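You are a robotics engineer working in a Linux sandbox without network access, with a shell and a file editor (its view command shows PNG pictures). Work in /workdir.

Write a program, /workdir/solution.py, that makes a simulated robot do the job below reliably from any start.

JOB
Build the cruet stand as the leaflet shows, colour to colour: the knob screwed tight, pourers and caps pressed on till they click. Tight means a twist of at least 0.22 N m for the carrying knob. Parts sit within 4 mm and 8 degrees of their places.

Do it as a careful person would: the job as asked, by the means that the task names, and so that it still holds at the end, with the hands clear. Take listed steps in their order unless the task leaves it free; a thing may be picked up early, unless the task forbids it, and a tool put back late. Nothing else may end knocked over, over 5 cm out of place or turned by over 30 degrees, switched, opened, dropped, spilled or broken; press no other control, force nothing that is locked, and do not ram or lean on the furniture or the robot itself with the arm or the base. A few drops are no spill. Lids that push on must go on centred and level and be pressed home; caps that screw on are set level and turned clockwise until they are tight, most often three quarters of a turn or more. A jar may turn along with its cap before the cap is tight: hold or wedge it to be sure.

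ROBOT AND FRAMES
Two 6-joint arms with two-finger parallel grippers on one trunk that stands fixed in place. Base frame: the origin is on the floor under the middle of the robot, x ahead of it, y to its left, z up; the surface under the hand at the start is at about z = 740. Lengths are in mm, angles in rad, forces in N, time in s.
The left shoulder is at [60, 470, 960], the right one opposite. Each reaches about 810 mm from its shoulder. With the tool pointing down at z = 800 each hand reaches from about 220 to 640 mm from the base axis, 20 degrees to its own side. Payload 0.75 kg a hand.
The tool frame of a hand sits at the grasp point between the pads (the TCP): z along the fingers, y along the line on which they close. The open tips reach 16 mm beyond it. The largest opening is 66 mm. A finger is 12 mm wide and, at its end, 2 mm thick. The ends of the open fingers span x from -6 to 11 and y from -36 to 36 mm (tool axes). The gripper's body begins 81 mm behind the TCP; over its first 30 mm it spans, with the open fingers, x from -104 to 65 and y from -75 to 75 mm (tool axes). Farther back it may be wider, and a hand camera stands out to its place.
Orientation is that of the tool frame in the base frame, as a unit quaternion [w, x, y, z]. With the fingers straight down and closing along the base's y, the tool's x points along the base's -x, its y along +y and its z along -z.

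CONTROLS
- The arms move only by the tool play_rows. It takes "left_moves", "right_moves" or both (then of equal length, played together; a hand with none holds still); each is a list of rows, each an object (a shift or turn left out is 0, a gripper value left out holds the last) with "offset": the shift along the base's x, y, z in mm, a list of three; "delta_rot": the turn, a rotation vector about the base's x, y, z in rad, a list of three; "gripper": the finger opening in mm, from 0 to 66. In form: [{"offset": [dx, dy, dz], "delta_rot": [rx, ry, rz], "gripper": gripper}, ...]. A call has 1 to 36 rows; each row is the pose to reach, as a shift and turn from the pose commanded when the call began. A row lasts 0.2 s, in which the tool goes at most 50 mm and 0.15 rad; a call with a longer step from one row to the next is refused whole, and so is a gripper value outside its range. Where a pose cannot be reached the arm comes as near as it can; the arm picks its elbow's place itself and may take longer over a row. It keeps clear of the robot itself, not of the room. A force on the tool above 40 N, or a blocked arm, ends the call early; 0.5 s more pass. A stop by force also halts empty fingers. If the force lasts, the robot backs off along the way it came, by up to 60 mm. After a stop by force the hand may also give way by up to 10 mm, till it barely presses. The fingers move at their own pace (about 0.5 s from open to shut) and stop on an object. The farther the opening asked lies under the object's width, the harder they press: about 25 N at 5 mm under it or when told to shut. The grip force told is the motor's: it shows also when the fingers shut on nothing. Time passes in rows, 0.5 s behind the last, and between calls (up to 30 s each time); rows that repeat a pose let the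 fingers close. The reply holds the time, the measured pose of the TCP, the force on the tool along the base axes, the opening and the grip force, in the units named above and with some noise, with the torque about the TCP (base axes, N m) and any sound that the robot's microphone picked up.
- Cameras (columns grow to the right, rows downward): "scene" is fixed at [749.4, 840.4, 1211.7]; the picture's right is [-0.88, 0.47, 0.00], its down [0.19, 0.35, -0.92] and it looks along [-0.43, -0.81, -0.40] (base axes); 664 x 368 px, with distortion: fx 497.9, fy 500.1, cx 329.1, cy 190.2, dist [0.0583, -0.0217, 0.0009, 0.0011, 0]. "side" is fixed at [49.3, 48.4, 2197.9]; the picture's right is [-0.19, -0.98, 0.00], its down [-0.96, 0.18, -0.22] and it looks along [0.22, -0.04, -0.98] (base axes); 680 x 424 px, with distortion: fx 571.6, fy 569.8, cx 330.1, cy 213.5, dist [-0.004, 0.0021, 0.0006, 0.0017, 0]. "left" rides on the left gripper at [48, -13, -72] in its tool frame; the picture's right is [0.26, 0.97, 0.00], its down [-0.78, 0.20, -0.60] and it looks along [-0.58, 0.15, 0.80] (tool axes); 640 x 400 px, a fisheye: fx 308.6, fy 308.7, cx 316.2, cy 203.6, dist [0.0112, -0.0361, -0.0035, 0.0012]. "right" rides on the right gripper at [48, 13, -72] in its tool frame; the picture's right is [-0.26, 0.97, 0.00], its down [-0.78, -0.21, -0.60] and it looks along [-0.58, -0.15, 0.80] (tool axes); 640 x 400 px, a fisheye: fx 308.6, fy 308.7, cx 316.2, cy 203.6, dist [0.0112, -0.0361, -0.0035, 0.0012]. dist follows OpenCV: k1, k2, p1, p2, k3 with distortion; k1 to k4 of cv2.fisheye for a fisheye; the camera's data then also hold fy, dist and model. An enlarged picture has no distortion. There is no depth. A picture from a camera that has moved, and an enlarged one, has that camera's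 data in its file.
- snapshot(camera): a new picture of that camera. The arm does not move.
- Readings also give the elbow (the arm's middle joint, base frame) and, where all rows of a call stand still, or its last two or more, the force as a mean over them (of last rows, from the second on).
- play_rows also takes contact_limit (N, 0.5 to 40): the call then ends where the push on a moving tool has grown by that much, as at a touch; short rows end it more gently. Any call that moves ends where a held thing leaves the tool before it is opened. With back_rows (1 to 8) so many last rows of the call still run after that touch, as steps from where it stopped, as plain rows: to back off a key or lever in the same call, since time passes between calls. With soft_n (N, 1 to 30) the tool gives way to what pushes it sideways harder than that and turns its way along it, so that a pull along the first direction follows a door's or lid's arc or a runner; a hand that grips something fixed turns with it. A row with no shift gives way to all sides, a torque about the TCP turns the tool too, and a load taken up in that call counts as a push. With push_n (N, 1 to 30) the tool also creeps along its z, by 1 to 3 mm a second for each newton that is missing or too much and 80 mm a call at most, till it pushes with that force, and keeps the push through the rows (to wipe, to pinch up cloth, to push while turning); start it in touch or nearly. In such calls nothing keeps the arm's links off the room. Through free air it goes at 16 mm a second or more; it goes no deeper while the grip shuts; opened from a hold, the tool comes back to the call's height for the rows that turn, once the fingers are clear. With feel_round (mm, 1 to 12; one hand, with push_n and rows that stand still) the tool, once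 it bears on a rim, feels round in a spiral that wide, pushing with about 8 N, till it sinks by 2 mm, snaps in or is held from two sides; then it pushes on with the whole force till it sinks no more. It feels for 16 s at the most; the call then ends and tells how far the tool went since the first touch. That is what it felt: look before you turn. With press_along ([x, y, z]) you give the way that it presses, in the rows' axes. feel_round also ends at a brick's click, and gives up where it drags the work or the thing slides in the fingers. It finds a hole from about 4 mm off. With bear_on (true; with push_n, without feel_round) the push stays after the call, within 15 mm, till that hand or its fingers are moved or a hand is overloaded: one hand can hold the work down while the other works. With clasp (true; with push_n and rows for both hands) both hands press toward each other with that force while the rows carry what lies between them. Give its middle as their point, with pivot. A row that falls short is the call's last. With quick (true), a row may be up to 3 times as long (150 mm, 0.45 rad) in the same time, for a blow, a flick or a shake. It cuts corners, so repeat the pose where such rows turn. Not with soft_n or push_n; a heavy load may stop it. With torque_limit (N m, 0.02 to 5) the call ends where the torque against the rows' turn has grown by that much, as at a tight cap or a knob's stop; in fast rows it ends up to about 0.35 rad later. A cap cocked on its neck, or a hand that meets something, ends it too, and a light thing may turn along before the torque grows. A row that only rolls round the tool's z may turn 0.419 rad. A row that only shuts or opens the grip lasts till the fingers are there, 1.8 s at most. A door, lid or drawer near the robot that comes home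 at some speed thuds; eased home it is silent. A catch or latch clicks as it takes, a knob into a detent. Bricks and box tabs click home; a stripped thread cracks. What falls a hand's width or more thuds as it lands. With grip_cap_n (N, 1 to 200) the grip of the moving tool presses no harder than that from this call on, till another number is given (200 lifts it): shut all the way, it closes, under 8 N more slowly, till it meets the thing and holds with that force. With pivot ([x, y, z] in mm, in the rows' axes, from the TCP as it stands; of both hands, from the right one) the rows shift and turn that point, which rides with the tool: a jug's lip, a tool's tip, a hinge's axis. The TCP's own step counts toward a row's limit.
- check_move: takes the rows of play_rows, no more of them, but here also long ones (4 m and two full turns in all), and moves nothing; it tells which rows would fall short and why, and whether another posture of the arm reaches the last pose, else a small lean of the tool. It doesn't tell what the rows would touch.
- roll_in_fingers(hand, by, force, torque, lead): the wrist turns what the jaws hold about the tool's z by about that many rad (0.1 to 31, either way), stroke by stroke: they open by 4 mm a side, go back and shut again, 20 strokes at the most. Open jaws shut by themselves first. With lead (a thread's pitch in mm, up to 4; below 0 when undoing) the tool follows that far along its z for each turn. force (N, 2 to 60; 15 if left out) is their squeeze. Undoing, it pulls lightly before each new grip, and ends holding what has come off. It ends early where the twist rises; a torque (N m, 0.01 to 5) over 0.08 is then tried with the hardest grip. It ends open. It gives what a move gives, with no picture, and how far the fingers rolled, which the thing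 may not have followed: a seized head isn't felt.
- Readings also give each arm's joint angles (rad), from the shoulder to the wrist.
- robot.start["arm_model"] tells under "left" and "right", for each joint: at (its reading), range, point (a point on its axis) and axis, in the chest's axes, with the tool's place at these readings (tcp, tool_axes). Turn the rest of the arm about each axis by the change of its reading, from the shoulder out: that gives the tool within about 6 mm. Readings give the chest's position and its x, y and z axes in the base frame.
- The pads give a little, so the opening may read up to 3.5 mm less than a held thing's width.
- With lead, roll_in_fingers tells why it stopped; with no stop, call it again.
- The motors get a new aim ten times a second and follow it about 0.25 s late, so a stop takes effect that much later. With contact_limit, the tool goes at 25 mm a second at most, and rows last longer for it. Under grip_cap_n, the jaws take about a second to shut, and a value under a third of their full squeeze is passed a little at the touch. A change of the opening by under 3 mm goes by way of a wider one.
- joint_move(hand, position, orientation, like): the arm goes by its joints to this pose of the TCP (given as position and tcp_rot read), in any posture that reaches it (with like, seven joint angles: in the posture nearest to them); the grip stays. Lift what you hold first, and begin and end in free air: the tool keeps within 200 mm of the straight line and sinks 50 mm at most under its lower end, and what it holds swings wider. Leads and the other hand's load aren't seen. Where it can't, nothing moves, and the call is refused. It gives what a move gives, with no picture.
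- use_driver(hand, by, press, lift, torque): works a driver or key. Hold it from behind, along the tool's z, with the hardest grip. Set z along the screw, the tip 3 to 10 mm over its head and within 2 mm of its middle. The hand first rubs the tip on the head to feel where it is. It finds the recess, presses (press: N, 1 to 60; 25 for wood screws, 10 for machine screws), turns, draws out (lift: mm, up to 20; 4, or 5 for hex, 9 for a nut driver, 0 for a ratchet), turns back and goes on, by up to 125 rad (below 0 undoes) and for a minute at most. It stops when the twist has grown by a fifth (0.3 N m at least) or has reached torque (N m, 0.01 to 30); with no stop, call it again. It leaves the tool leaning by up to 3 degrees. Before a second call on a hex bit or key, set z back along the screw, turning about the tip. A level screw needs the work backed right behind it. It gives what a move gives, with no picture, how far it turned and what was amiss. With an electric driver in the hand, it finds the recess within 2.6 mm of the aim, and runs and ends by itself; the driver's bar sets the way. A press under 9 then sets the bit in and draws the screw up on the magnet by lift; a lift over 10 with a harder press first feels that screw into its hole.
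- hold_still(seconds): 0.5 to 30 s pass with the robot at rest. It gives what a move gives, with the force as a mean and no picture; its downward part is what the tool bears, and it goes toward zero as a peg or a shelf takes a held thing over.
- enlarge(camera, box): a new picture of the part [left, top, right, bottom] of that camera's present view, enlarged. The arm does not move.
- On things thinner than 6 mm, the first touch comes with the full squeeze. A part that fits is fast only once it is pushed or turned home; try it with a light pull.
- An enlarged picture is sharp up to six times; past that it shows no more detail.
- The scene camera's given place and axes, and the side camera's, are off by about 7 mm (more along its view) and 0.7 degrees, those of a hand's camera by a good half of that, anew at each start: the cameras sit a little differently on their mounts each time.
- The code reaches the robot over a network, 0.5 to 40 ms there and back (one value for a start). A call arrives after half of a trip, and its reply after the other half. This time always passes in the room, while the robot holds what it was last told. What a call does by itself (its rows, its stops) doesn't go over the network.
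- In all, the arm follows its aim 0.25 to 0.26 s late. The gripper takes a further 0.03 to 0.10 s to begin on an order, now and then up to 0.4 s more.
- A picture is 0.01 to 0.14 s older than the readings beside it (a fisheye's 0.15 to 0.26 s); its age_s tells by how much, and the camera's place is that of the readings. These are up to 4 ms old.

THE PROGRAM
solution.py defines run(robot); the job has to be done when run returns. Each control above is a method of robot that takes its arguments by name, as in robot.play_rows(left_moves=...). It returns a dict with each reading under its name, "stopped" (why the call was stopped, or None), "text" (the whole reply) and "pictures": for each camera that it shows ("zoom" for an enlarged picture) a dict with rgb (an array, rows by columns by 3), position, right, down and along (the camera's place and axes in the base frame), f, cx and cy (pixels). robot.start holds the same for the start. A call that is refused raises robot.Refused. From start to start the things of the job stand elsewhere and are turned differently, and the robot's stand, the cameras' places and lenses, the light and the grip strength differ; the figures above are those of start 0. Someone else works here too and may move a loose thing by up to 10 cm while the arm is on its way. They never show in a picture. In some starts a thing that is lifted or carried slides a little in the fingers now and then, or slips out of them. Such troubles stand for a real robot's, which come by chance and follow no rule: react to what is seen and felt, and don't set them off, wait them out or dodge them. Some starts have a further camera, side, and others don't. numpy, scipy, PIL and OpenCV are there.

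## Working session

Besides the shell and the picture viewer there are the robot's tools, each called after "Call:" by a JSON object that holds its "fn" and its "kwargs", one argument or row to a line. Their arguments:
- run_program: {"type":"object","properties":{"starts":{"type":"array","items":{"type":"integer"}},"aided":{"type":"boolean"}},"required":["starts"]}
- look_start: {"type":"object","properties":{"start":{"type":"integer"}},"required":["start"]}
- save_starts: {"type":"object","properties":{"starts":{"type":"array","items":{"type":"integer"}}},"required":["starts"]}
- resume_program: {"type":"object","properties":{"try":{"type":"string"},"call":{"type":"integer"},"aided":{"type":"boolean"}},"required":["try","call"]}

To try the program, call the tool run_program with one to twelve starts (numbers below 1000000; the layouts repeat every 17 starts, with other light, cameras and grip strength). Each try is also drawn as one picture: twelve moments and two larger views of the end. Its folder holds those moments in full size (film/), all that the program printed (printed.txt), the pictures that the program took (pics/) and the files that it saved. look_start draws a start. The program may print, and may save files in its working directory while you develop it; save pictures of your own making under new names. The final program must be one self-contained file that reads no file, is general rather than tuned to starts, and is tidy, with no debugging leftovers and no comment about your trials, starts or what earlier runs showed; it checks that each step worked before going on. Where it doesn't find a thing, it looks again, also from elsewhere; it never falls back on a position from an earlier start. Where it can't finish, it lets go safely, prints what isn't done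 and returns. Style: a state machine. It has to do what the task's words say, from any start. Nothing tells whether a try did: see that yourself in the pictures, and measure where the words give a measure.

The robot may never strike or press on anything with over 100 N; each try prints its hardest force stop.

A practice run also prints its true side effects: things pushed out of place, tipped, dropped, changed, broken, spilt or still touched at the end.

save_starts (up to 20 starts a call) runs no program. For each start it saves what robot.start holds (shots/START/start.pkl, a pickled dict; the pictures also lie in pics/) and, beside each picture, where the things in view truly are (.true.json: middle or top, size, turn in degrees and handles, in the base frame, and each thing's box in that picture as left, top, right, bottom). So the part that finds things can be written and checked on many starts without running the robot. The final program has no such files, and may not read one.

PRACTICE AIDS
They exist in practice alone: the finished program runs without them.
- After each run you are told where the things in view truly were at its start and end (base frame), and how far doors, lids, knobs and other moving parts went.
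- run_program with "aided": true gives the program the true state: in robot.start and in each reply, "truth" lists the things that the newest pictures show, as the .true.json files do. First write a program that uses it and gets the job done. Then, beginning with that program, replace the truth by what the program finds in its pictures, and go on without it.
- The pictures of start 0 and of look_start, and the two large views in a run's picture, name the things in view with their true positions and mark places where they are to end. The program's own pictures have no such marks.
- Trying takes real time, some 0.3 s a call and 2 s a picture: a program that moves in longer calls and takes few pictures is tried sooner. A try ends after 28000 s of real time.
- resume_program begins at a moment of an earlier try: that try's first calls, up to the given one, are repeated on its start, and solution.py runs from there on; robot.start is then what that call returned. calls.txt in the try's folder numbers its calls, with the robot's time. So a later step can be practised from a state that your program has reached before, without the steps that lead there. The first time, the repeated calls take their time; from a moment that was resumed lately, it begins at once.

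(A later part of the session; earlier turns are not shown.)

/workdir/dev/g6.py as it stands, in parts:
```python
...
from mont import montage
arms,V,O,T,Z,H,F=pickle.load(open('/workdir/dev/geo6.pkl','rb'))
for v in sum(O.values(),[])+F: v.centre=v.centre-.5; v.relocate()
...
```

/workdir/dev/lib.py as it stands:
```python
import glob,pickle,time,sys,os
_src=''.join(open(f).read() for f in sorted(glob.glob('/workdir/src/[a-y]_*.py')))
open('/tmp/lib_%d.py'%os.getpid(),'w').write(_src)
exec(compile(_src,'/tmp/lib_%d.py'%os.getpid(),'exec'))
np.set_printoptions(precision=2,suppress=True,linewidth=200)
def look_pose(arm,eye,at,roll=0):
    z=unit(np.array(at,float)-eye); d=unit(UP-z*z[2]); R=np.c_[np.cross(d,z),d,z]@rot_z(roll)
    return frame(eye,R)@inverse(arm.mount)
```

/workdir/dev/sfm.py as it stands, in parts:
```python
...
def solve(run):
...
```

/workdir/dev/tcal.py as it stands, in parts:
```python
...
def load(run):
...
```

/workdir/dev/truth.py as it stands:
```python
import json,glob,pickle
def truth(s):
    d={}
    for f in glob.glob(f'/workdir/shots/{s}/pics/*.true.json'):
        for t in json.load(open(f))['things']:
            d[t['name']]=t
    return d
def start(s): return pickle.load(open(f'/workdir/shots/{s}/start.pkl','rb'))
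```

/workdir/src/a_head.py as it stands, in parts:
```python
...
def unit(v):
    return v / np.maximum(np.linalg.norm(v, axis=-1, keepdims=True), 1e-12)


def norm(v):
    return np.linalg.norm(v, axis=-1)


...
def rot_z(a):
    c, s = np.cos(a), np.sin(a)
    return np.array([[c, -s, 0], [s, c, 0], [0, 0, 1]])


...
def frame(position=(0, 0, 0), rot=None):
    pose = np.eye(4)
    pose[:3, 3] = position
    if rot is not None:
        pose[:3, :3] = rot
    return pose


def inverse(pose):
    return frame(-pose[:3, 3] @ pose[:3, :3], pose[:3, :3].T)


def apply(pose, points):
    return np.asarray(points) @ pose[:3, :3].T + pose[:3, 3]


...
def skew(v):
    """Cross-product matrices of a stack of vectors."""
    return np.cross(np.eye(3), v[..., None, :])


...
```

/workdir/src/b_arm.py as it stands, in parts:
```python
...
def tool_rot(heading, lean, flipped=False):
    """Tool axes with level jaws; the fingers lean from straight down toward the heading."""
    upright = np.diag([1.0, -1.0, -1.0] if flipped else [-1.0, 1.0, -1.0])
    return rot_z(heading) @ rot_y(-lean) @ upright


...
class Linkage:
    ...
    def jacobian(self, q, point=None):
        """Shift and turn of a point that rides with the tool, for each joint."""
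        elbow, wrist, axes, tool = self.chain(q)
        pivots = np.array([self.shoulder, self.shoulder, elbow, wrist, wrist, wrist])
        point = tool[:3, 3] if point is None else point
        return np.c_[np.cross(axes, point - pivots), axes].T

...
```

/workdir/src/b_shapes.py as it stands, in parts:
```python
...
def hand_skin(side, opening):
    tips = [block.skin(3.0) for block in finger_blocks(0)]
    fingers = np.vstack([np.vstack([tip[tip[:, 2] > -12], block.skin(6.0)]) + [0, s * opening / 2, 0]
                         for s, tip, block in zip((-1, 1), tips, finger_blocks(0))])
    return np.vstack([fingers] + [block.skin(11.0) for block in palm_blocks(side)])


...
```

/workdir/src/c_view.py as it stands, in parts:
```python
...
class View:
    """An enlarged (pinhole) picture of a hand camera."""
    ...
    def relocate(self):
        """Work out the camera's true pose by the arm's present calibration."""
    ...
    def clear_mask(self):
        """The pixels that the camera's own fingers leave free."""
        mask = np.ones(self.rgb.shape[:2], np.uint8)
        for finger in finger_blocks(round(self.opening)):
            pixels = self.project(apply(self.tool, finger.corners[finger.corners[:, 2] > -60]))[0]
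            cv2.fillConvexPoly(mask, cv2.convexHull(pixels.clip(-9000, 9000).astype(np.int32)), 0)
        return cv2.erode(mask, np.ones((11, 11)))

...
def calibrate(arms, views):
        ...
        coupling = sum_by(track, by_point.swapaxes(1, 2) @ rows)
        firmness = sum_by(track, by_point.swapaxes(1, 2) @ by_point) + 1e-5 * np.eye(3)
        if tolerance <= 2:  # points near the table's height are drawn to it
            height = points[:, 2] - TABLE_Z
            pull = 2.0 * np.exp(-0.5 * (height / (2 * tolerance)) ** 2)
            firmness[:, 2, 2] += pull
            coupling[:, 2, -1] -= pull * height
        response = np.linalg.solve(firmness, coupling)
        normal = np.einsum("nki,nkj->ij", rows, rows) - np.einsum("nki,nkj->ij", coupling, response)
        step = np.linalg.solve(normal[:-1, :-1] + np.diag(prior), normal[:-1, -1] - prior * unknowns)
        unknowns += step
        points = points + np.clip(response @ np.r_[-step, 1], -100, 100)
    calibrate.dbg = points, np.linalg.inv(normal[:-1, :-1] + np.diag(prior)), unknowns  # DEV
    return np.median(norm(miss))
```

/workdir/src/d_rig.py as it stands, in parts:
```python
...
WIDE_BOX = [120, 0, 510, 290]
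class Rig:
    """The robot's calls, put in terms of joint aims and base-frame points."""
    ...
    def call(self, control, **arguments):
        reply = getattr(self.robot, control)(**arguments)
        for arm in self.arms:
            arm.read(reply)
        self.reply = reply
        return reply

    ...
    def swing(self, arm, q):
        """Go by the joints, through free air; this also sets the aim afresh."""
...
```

View /workdir/dev/a.png

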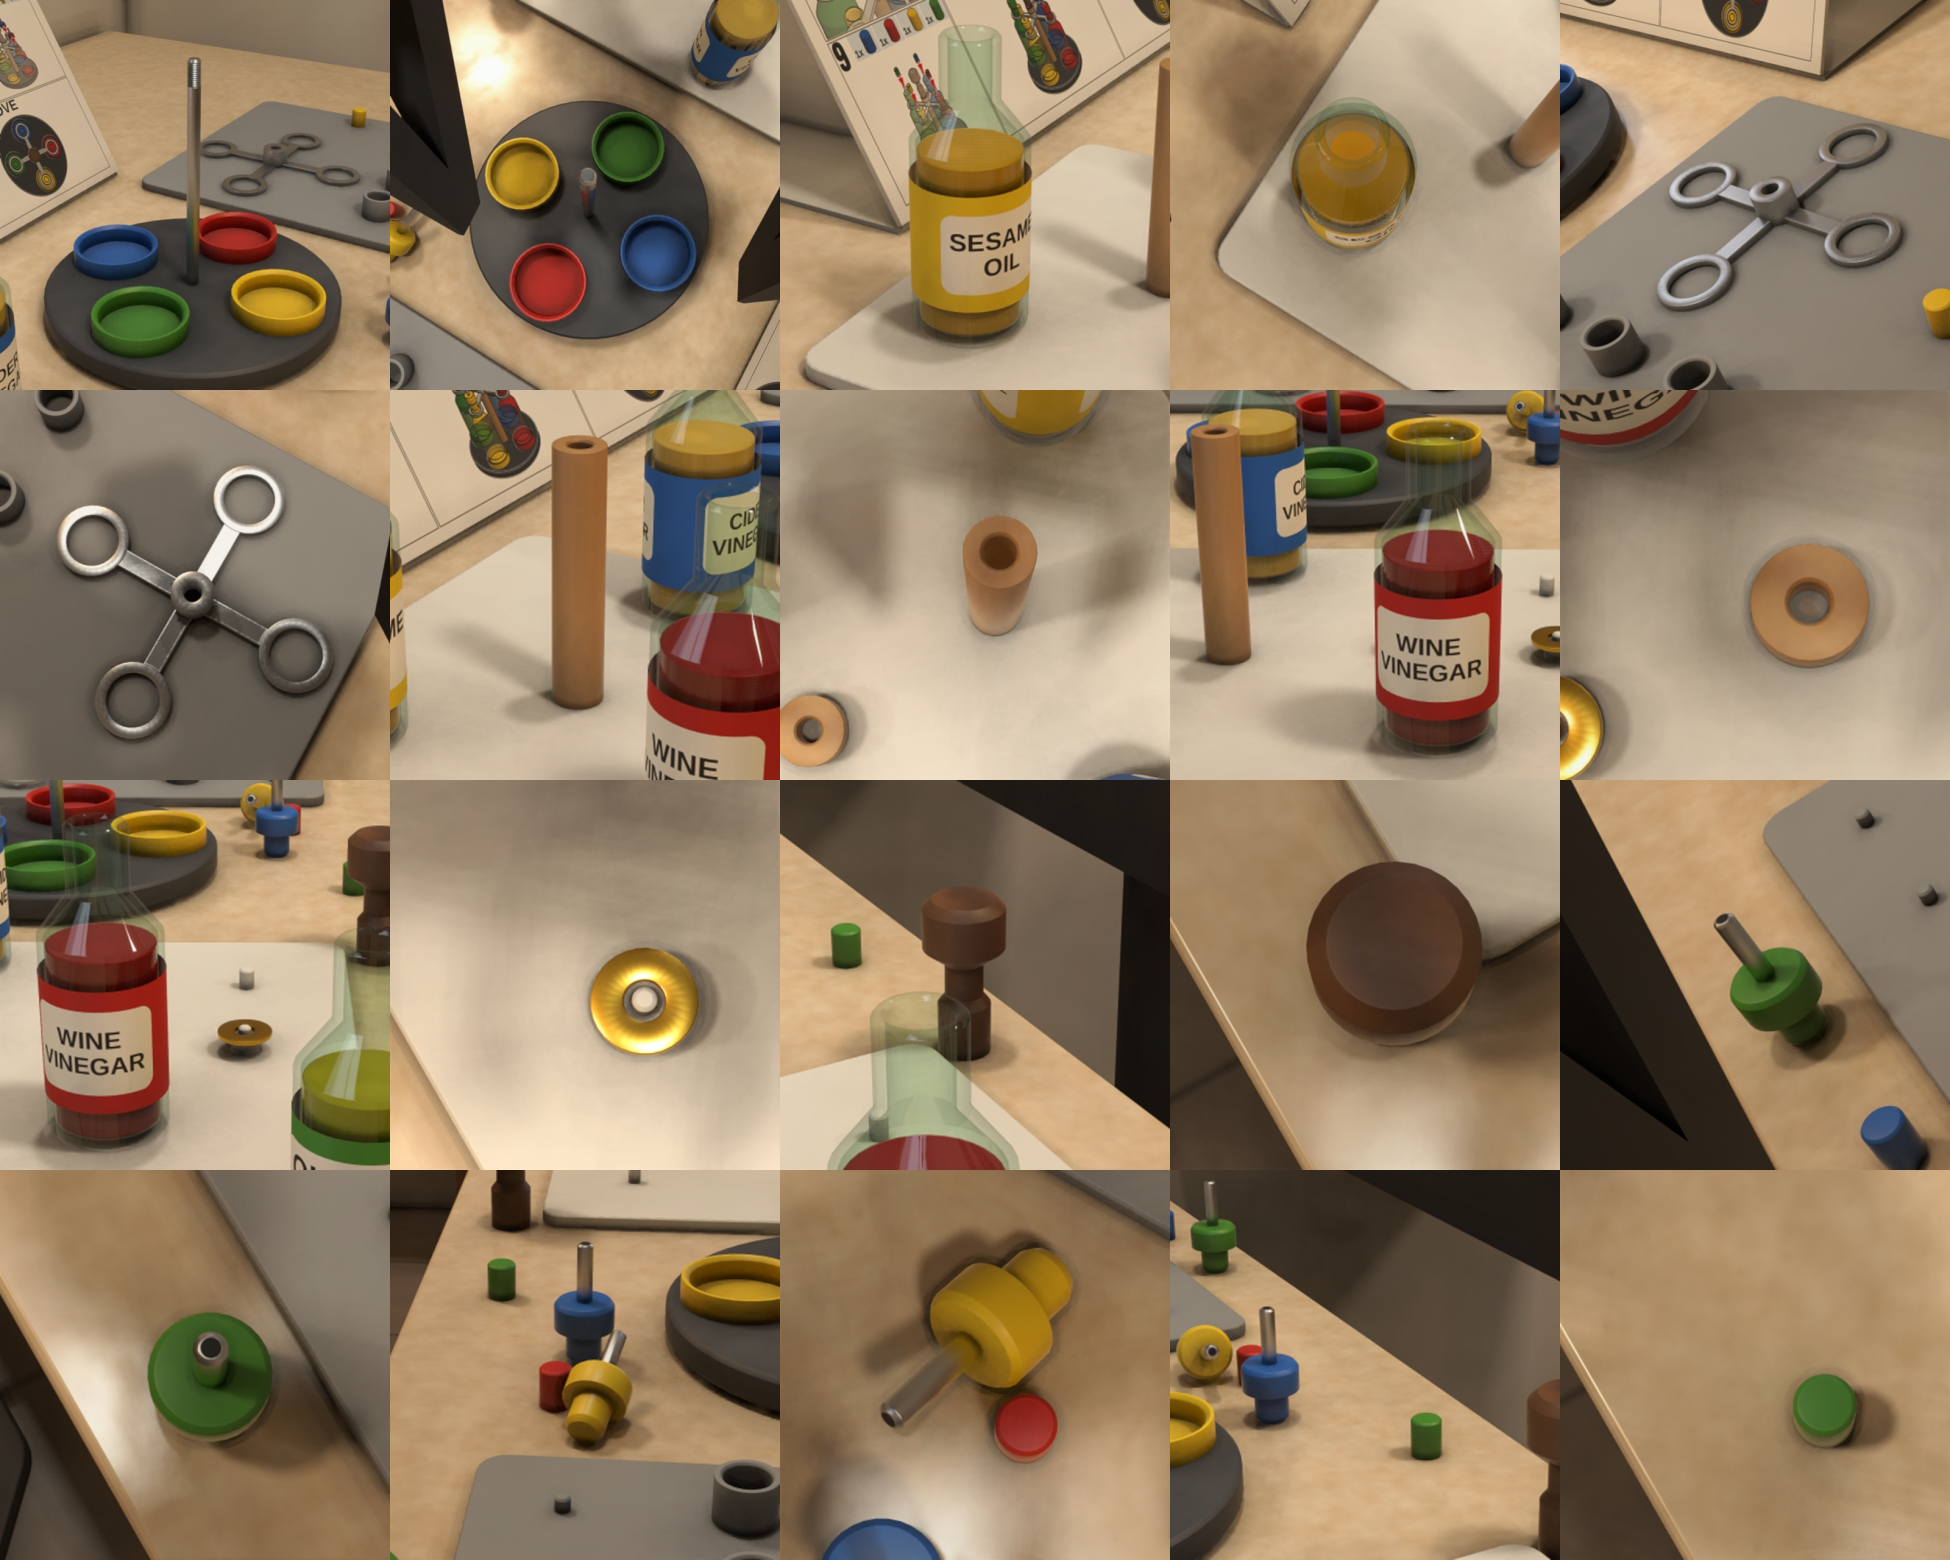

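```bash
cd /workdir/dev; cat > pick_survey.py <<'E'
from lib import *
from truth import start
s=start(0); arms=[Arm(n,s) for n in ('left','right')]
_,V,*_=pickle.load(open('geo6.pkl','rb'))
# view frame relative to tool, mask
rel={}
for a in arms:
    v=[v for v in V if v.arm.name==a.name][0]; v.relocate(); rel[a]=(inverse(v.tool)@v.pose,v.f,v.centre,v.clear_mask); print(v.f,v.centre,v.clear_mask.mean(),rel[a][0])
G=np.array([(x,y,745.) for x in np.arange(230,790,40) for y in np.arange(-560,561,56)])
FP=np.array([(x,y,740.) for x in np.arange(300,900,60) for y in np.arange(-540,541,60)])
rng=np.random.default_rng(int(sys.argv[1]))
def pose(a,p):
    x,y,z,h,l,r=p; s=a.side
    return frame([x,y*s,z],tool_rot(h*s,l)@rot_z(r*s))
def vis(a,T,P):
    r,f,c,m=rel[a]; C=T@r; l=(P-C[:3,3])@C[:3,:3]; uv=(l[:,:2]*f/np.maximum(l[:,2:],1)+c).astype(int)
    ok=(uv>10).all(1)&(uv<630).all(1); ok[ok]=m[uv[ok,1],uv[ok,0]]>0; return ok,C
def cand():
    while 1:
        p=np.array([rng.integers(22,61)*10,rng.integers(-3,41)*10,rng.integers(99,110)*10,rng.integers(-20,15)/10,rng.integers(-6,10)/10,rng.integers(-12,13)/10])
        out=[];cov=np.zeros((len(G),3,3));cnt=np.zeros(len(G));A=np.zeros((36,36));B=np.zeros((len(FP),3,36));D=np.zeros((len(FP),3,3))
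        for k,a in enumerate(arms):
            T=pose(a,p); q=a.ik(T)
            if q is None or abs(q[3])>1.2 or abs(q[5])>2.2 or q[4]<.45 or q[4]>2.0 or q[2]<.6 or q[2]>2.4: break
            sk=apply(T,hand_skin(a.side,66))
            if abs(sk[:,1]).max()>490 or sk[:,0].max()>680 or sk[:,2].min()<965: break
            ok,C=vis(a,T,G); d=G-C[:3,3]; u=unit(d); w=ok*np.minimum(1,(380/norm(d))**2)*(u[:,2]<-.45)
            cov+=(np.eye(3)-u[:,:,None]*u[:,None])*w[:,None,None]; cnt+=w
            ok,C=vis(a,T,FP); d=FP-C[:3,3]; u=unit(d); w=ok*(410/norm(d)/.8)*(u[:,2]<-.6)
            E=np.zeros((6,36)); o=E[:,18*k:18*k+18]; o[:,:6]=a.jacobian(q,C[:3,3]); o[:3,6:9]=o[3:,9:12]=C[:3,:3]; o[:,12:]=np.eye(6); o[:3,15:]=-skew(C[:3,3]-a.shoulder)
            Jp=(np.eye(3)-u[:,:,None]*u[:,None])*w[:,None,None]; Ja=np.concatenate([-Jp,Jp@skew(d)],2)@E
            A+=np.einsum('nki,nkj->ij',Ja,Ja); B+=Jp.swapaxes(1,2)@Ja; D+=Jp.swapaxes(1,2)@Jp
        else: return p,cov,cnt,A,B,D,q
work=[]
while len(work)<60:
    k=len(work)%2; a=arms[k]; q=a.ik(pose(a,[rng.uniform(250,600),rng.uniform(-50,450),rng.uniform(760,900),rng.uniform(-1.5,.3),rng.uniform(0,1.1),0]))
    if q is None: continue
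    T=a.fk(q); E=np.zeros((3,36)); o=E[:,18*k:18*k+18]; o[:,:6]=a.jacobian(q)[:3]; o[:,12:15]=np.eye(3); o[:,15:]=-skew(T[:3,3]-a.shoulder); work.append(E)
    E=np.zeros((3,36)); E[:,18*k+6:18*k+9]=np.eye(3); work.append(E)
    if len(work)%4==2: work.append(E*0)
W=np.vstack(work); W=W.T@W/len(work)
prior=np.diag(np.tile(ERROR_SPREAD,2)**-2.)
def score(S,verbose=False):
    cov,cnt,A,B,D=[sum(c[i] for c in S) for i in range(1,6)]
    e=np.linalg.eigvalsh(cov)[:,0]; D=D+np.diag([1e-4,1e-4,.5])
    N=A-B.reshape(-1,36).T@np.linalg.solve(D,B).reshape(-1,36)+prior; err=np.sqrt(np.trace(np.linalg.solve(N,W)))
    if verbose: print('mineig',np.percentile(e,[0,5,50]),'cnt',np.percentile(cnt,[0,5,50]),'err',err)
    return np.log(np.mean(1/(e+.05)))+.7*np.log(err)
C=[cand() for _ in range(1500)]
S=C[:12]; best=score(S)
for it in range(25000):
    S2=list(S); S2[rng.integers(len(S))]=C[rng.integers(len(C))]; sc=score(S2)
    if sc<best: S,best=S2,sc
print(score(S,True))
for c in sorted(S,key=lambda c:c[6][0]): print(tuple(int(v) for v in c[0][:3])+tuple(float(v) for v in c[0][3:]),c[6])
E
export OMP_NUM_THREADS=1 OPENBLAS_NUM_THREADS=1; time (python pick_survey.py 1 > s1.txt & python pick_survey.py 2 > s2.txt; wait); cat s1.txt; tail -14 s2.txt
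```

```text
344.2 [322.4 428.8] 0.7685986328125 [[  0.26  -0.78  -0.57  49.56]
 [  0.97   0.21   0.15 -10.92]
 [  0.    -0.59   0.81 -73.48]
 [  0.     0.     0.     1.  ]]
344.2 [322.4 428.8] 0.76874267578125 [[ -0.26  -0.78  -0.57  50.22]
 [  0.97  -0.2   -0.16  12.61]
 [  0.01  -0.59   0.8  -74.29]
 [  0.     0.     0.     1.  ]]
mineig [0.15 0.52 1.68] cnt [1.71 3.08 6.31] err 1.3372758687811466
-0.08207784405110552
(520, 390, 1060, -1.5, 0.0, 0.1) [ 0.17  0.4   1.02  0.    1.72 -1.43]
(510, 370, 1090, -1.7, 0.0, 0.1) [ 0.22  0.4   0.92  0.    1.83 -1.58]
(490, 380, 1030, -1.7, -0.2, 0.5) [ 0.3   0.29  1.29 -0.2   1.59 -1.91]
(550, 380, 1060, -1.6, -0.3, 0.0) [ 0.3   0.61  0.69 -0.31  1.91 -1.4 ]
(510, 180, 1060, -1.2, 0.5, 1.2) [ 0.45  0.36  1.16  0.35  1.26 -2.  ]
(250, 360, 1020, -0.3, 0.3, 0.7) [ 0.61 -0.66  2.31 -0.1   1.21 -0.37]
(520, 260, 1000, 1.3, 0.8, -0.2) [ 0.69  0.74  0.83 -0.75  1.86  2.08]
(230, 370, 1010, -2.0, -0.2, -0.9) [ 0.73 -0.5   2.22 -0.19  1.48 -0.35]
(500, -10, 1050, -1.1, 0.7, 0.9) [ 0.76  0.66  0.77  0.25  1.06 -1.29]
(460, 170, 1000, 1.2, 0.6, 0.4) [ 0.85  0.72  0.8  -0.56  1.88  1.54]
(220, 300, 1070, -0.1, 0.3, 0.5) [ 1.02 -0.55  2.08 -0.24  1.44  0.43]
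(290, 70, 1000, 0.8, 0.4, 0.4) [ 1.2   0.47  1.16 -0.36  1.68  1.59]
mineig [0.18 0.56 1.64] cnt [1.59 3.21 5.87] err 1.3222835460734697
-0.07030294031224105
(590, 380, 1020, -1.6, 0.3, 0.5) [ 0.06  0.7   0.67  0.31  1.75 -1.98]
(510, 400, 1050, -0.9, 0.2, 0.8) [ 0.09  0.23  1.31  0.15  1.46 -1.62]
(550, 370, 1020, -1.5, -0.2, 0.7) [ 0.28  0.58  0.86 -0.19  1.76 -1.95]
(510, 390, 1030, -1.3, -0.4, 0.4) [ 0.32  0.5   1.01 -0.34  1.85 -1.44]
(300, 380, 1020, -0.2, 0.3, 0.7) [ 0.41 -0.53  2.23 -0.07  1.15 -0.48]
(260, 400, 1030, -0.2, 0.4, -0.4) [ 0.42 -0.76  2.35 -0.09  1.17  0.63]
(520, 250, 990, 1.3, 0.5, -0.1) [ 0.62  0.68  0.86 -0.48  1.77  1.97]
(220, 350, 1070, -0.5, 0.3, -0.2) [ 0.7  -0.73  2.18 -0.06  1.4   0.4 ]
(450, 60, 1060, -1.3, 0.5, 1.0) [ 0.72  0.45  1.01  0.28  1.26 -1.61]
(430, 20, 1090, -1.7, 0.6, -0.5) [ 0.72  0.63  0.64  0.49  1.51 -0.42]
(470, 40, 1080, -1.0, 0.5, 0.8) [ 0.77  0.56  0.77  0.11  1.33 -1.03]
(250, 10, 1060, -0.9, 0.6, -0.2) [ 1.26  0.11  1.55 -0.25  0.93  0.65]
real	0m35.051s
user	1m6.263s
sys	0m1.254s
```

```bash
cd /workdir; head -30 runs/005_start6/calls.txt | cut -c1-200; grep -n -i "stop\|force" runs/005_start6/calls.txt | head; ls runs/005_start6; cat dev/fitm.py | head -70
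```

```text
1 1.8 s joint_move
2 3.6 s joint_move
3 5.8 s joint_move
4 6.8 s hold_still
5 6.8 s enlarge
6 8.2 s joint_move
7 9.2 s hold_still
8 9.2 s enlarge
9 10.8 s joint_move
10 11.8 s hold_still
11 11.8 s enlarge
12 13.3 s joint_move
13 14.3 s hold_still
14 14.3 s enlarge
15 16.2 s joint_move
16 17.2 s hold_still
17 17.2 s enlarge
18 18.2 s joint_move
19 19.2 s hold_still
20 19.2 s enlarge
21 20.7 s joint_move
22 21.7 s hold_still
23 21.8 s enlarge
24 22.8 s joint_move
25 23.8 s hold_still
26 23.8 s enlarge
27 25.5 s joint_move
28 26.5 s hold_still
29 26.5 s enlarge
30 28.0 s joint_move
calls.txt
film
film.png
geo.pkl
pics
printed.txt
solution.py
from sfm import *
from scipy.optimize import minimize
def frames(h,q):
    A=Rz(q[0]); U=A@Ry(q[1]-E0); e=SH[h]+U[:,0]*L1; B=A@Ry(q[1]+q[2]-np.pi/2); w=e+B[:,0]*L2
    C=B@Rx(q[3]); D=C@Ry(q[4]); F=D@Rx(q[5])
    return [A,U,B,C,D,F],[SH[h],SH[h],e,w,w,w+F[:,0]*L3],[A[:,2],A[:,1],A[:,1],B[:,0],C[:,1],D[:,0]]
def grav(h,q):
    Fr,P,ax=frames(h,q); m=[(0.8,P[1]+Fr[1][:,0]*210,1),(0.75,P[2]+Fr[2][:,0]*180,2),(0.9,P[3]+Fr[4][:,0]*80,4)]
    return np.array([sum(np.cross(c-P[j],[0,0,-9.81*k])@ax[j]/1000 for k,c,l in m if l>=j) for j in range(6)])
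def feats(v,pc):
    Fr,P,ax=frames(v['h'],v['q']); q=v['q']; rot=lambda a,p:np.r_[np.cross(a,pc-p),a]; tr=lambda a:np.r_[a,0,0,0]
    J=[rot(ax[j],P[j])*1e-3 for j in range(6)]; g=grav(v['h'],q); G={}
    G['base_t']=[tr(a) for a in np.eye(3)]; G['base_r']=[rot(a,P[0])*1e-3 for a in np.eye(3)[:2]]
    G['cam_t']=[tr(a) for a in Fr[5].T]; G['cam_r']=[rot(a,pc)*1e-3 for a in Fr[5].T]
    for j in range(6):
        G[f'off{j}']=[J[j]]; G[f'gain{j}']=[J[j]*(q[j]-[SG[v['h']]*.7,.3,1.3,0,1.5,0][j])]; G[f'h1_{j}']=[J[j]*np.sin(q[j]),J[j]*np.cos(q[j])];G[f'h2_{j}']=[J[j]*np.sin(2*q[j]),J[j]*np.cos(2*q[j])]
        G[f'bl{j}']=[J[j]*v['dir'][j]]
    for j in (1,2,3,4): G[f'sag{j}']=[J[j]*g[j]]
    for j in (3,4): G[f'gsign{j}']=[J[j]*np.tanh(g[j]/.03)]
    G['link_t']=[tr(a) for k in (0,1,2,3,4) for a in Fr[k].T]; G['link_r']=[rot(a,P[k+1])*1e-3 for k in (0,1,2,3) for a in Fr[k].T]
    return G,J
D=[]
for run in ['004_start5','004_start1000','004_start2001']:
    V,R,P,S,X,cnt=pickle.load(open(f'sfm_{run}.pkl','rb')); n=len(V)
    Fs={}; Js=[]; y=[]
    for i,v in enumerate(V):
        v['dir']=np.sign(v['q']-V[i-1]['q'])
    # linearise about fitted joint offsets
    from scipy.optimize import least_squares
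    for h in SH:
        I=[i for i,v in enumerate(V) if v['h']==h]
        cp=np.mean([V[i]['tR'].T@(V[i]['p']-V[i]['tp']) for i in I],0); cR=Rot.from_matrix([V[i]['tR'].T@V[i]['R'] for i in I]).mean().as_matrix()
        print(h,cp,np.std([V[i]['tR'].T@(V[i]['p']-V[i]['tp']) for i in I],0),np.round(cR.T,4).tolist())
        dq=[]
        for i in I:
            v=V[i]; tR=v['R']@cR.T; qq=ik(h,v['p']-tR@cp,tR); dq.append(qq-v['q']); v['q']=qq
        print(' dq',np.mean(dq,0)*1e3,np.std(dq,0)*1e3)
        def res(x,i):
            p,T=fk(h,V[i]['q']+x[:6]); return np.r_[P[i]-p-T@cp-x[6:9],Rot.from_matrix(R[i]@(T@cR).T).as_rotvec()]
        x=least_squares(lambda x:np.concatenate([res(x,i)*[1,1,1,300,300,300] for i in I]),np.zeros(9),x_scale=[.01]*6+[1]*3).x; print(' off',x[:6]*1e3,x[6:]); x[6:]=0
        for i in I: V[i]['y']=res(x,i); V[i]['q']=V[i]['q']+x[:6]
    for i,v in enumerate(V):
        G,J=feats(v,P[i]); Js.append(J); y.append(v['y'])
        for k,c in G.items():
            F=Fs.setdefault(k,np.zeros((6*n,2*len(c)))); o=len(c)*(v['h']=='right'); F[6*i:6*i+6,o:o+len(c)]=np.array(c).T
    K={k:F@F.T for k,F in Fs.items()}
    for j in range(6): K[f'noise{j}']=sp.block_diag([np.outer(J[j],J[j]) for J in Js]).toarray()
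    W=np.tile([1/30**2]*3+[1/.1**2]*3,n)
    D.append((np.concatenate(y),K,np.linalg.inv(S+np.diag(W))*1.0,Fs))
keys=list(D[0][1])
sc=np.tile([1,1,1,300,300,300],60)
def nll(t):
    L=0; g=np.zeros(len(t))
    for y,K,C0,_ in D:
        C=C0+sum(np.exp(2*a)*K[k] for a,k in zip(t,keys)); Ci=np.linalg.inv(C); a=Ci@y; L+=.5*(y@a+np.linalg.slogdet(C)[1]); M=Ci-np.outer(a,a)
        g+=[np.exp(2*b)*(M*K[k]).sum() for b,k in zip(t,keys)]
    return L,g
r=minimize(nll,np.ones(len(keys)),jac=True,method='L-BFGS-B',bounds=[(-4,5)]*len(keys),options=dict(maxiter=60))
print(r.fun)
for a,k in zip(r.x,keys):
    if a>-1.5:
        s=''
        if k in D[0][3] and D[0][3][k].shape[1]<=6:
            for y,K,C0,Fs in D:
                C=C0+sum(np.exp(2*b)*K[kk] for b,kk in zip(r.x,keys)); s+=str(np.round(np.exp(2*a)*Fs[k].T@np.linalg.solve(C,y),1))
        print(k,round(np.exp(a),2),s)
```

```bash
cd /workdir/dev; df -h /workdir /tmp | cat; cat > order_survey.py <<'E'
from lib import *
from truth import start
s=start(0); a=Arm('left',s)
P=[(280,430,1030,0,0,0),(520, 390, 1060, -1.5, 0.0, 0.1),(510,400,1050,-.9,.2,.8),(490, 380, 1030, -1.7, -0.2, 0.5),(550, 380, 1060, -1.6, -0.3, 0.0),(510, 180, 1060, -1.2, 0.5, 1.2),(250, 360, 1020, -0.3, 0.3, 0.7),(520, 260, 1000, 1.3, 0.8, -0.2),(230, 370, 1010, -2.0, -0.2, -0.9),(500, -10, 1050, -1.1, 0.7, 0.9),(460, 170, 1000, 1.2, 0.6, 0.4),(220, 300, 1070, -0.1, 0.3, 0.5),(290, 70, 1000, 0.8, 0.4, 0.4),(250, 10, 1040, -0.9, 0.5, -0.2),(260,400,1030,-.2,.3,-.4)]
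Q=np.array([a.ik(frame(p[:3],tool_rot(p[3],p[4])@rot_z(p[5]))) for p in P]); n=len(P); D=np.zeros((n,n)); I={}
for i in range(n):
  for j in range(n):
    sk=np.vstack([apply(a.fk(Q[i]+(Q[j]-Q[i])*t),hand_skin(1,66)) for t in np.linspace(0,1,11)]); I[i,j]=(sk[:,0].max(),sk[:,1].max(),sk[:,2].min())
    D[i,j]=abs(Q[i]-Q[j]).max()+10*(sk[:,0].max()>690 or sk[:,1].max()>510 or sk[:,2].min()<955)
rng=np.random.default_rng(0); best=(1e9,)
for r in range(30):
    o=[0]+list(1+rng.permutation(n-1))+[0]; c=lambda o:D[o[:-1],o[1:]].sum()
    for it in range(1500):
        i,j=sorted(rng.integers(1,n+1,2)); o2=o[:i]+o[i:j][::-1]+o[j:]
        if c(o2)<c(o): o=o2
    best=min(best,(c(o),o))
print(best[0])
for i,j in zip(best[1],best[1][1:]): print(P[j],np.round(I[i,j]))
E
python order_survey.py
```

```text
Filesystem      Size  Used Avail Use% Mounted on
/dev/vda        252G  2.2G   80G   3% /
/dev/vda        252G  2.2G   80G   3% /
10.349848085179476
(250, 360, 1020, -0.3, 0.3, 0.7) [396. 507. 996.]
(230, 370, 1010, -2.0, -0.2, -0.9) [307. 433. 989.]
(520, 390, 1060, -1.5, 0.0, 0.1) [598. 456. 989.]
(550, 380, 1060, -1.6, -0.3, 0.0) [ 627.  456. 1043.]
(510, 180, 1060, -1.2, 0.5, 1.2) [ 627.  422. 1025.]
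(510, 400, 1050, -0.9, 0.2, 0.8) [ 590.  481. 1027.]
(490, 380, 1030, -1.7, -0.2, 0.5) [ 580.  481. 1011.]
(500, -10, 1050, -1.1, 0.7, 0.9) [ 592.  432. 1003.]
(220, 300, 1070, -0.1, 0.3, 0.5) [ 555.  381. 1017.]
(250, 10, 1040, -0.9, 0.5, -0.2) [ 318.  381. 1019.]
(460, 170, 1000, 1.2, 0.6, 0.4) [530. 202. 975.]
(520, 260, 1000, 1.3, 0.8, -0.2) [582. 277. 975.]
(290, 70, 1000, 0.8, 0.4, 0.4) [582. 277. 977.]
(260, 400, 1030, -0.2, 0.3, -0.4) [423. 487. 977.]
(280, 430, 1030, 0, 0, 0) [ 396.  507. 1009.]
```

```bash
cd /workdir; cat >> src/d_rig.py <<'E'
# Poses of the left hand (x, y, z, heading, lean, roll); the right hand takes their mirror images.
PARKED = (280, 420, 1030, 0, 0, 0)
SURVEY = [(250, 360, 1020, -0.3, 0.3, 0.7), (230, 370, 1010, -2.0, -0.2, -0.9),
          (520, 390, 1060, -1.5, 0.0, 0.1), (550, 380, 1060, -1.6, -0.3, 0.0),
          (510, 180, 1060, -1.2, 0.5, 1.2), (510, 400, 1050, -0.9, 0.2, 0.8),
          (490, 380, 1030, -1.7, -0.2, 0.5), (500, -10, 1050, -1.1, 0.7, 0.9),
          (220, 300, 1070, -0.1, 0.3, 0.5), (250, 10, 1040, -0.9, 0.5, -0.2),
          (460, 170, 1000, 1.2, 0.6, 0.4), (520, 260, 1000, 1.3, 0.8, -0.2),
          (290, 70, 1000, 0.8, 0.4, 0.4), (260, 400, 1030, -0.2, 0.3, -0.4)]


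def posture(arm, row):
    x, y, z, heading, lean, roll = np.multiply(row, [1, arm.side] * 3)
    return arm.told.ik(frame([x, y, z], tool_rot(heading, lean) @ rot_z(roll))) - arm.offsets


E
cat > dev/exp_survey.py <<'E'
import sys; sys.path.insert(0,'/workdir/dev')
from lib import *
def run(robot):
    rig=Rig(robot); V=[]; TT=[]
    for a in rig.arms: rig.swing(a,posture(a,PARKED))
    for a in rig.arms:
        for row in SURVEY:
            rig.swing(a,posture(a,row))
            if rig.reply['stopped']: print(rig.reply['text'])
            rig.call('hold_still',seconds=.5); r=robot.enlarge(camera=a.name,box=WIDE_BOX); V.append(View(a,r['pictures']['zoom'])); TT.append(r.get('truth'))
        rig.swing(a,posture(a,PARKED))
    pickle.dump((rig.arms,V,robot.start['truth'],TT),open('survey.pkl','wb'))
    print('\n'*60)
E
cp dev/exp_survey.py solution.py
```

```text
(no output)
```

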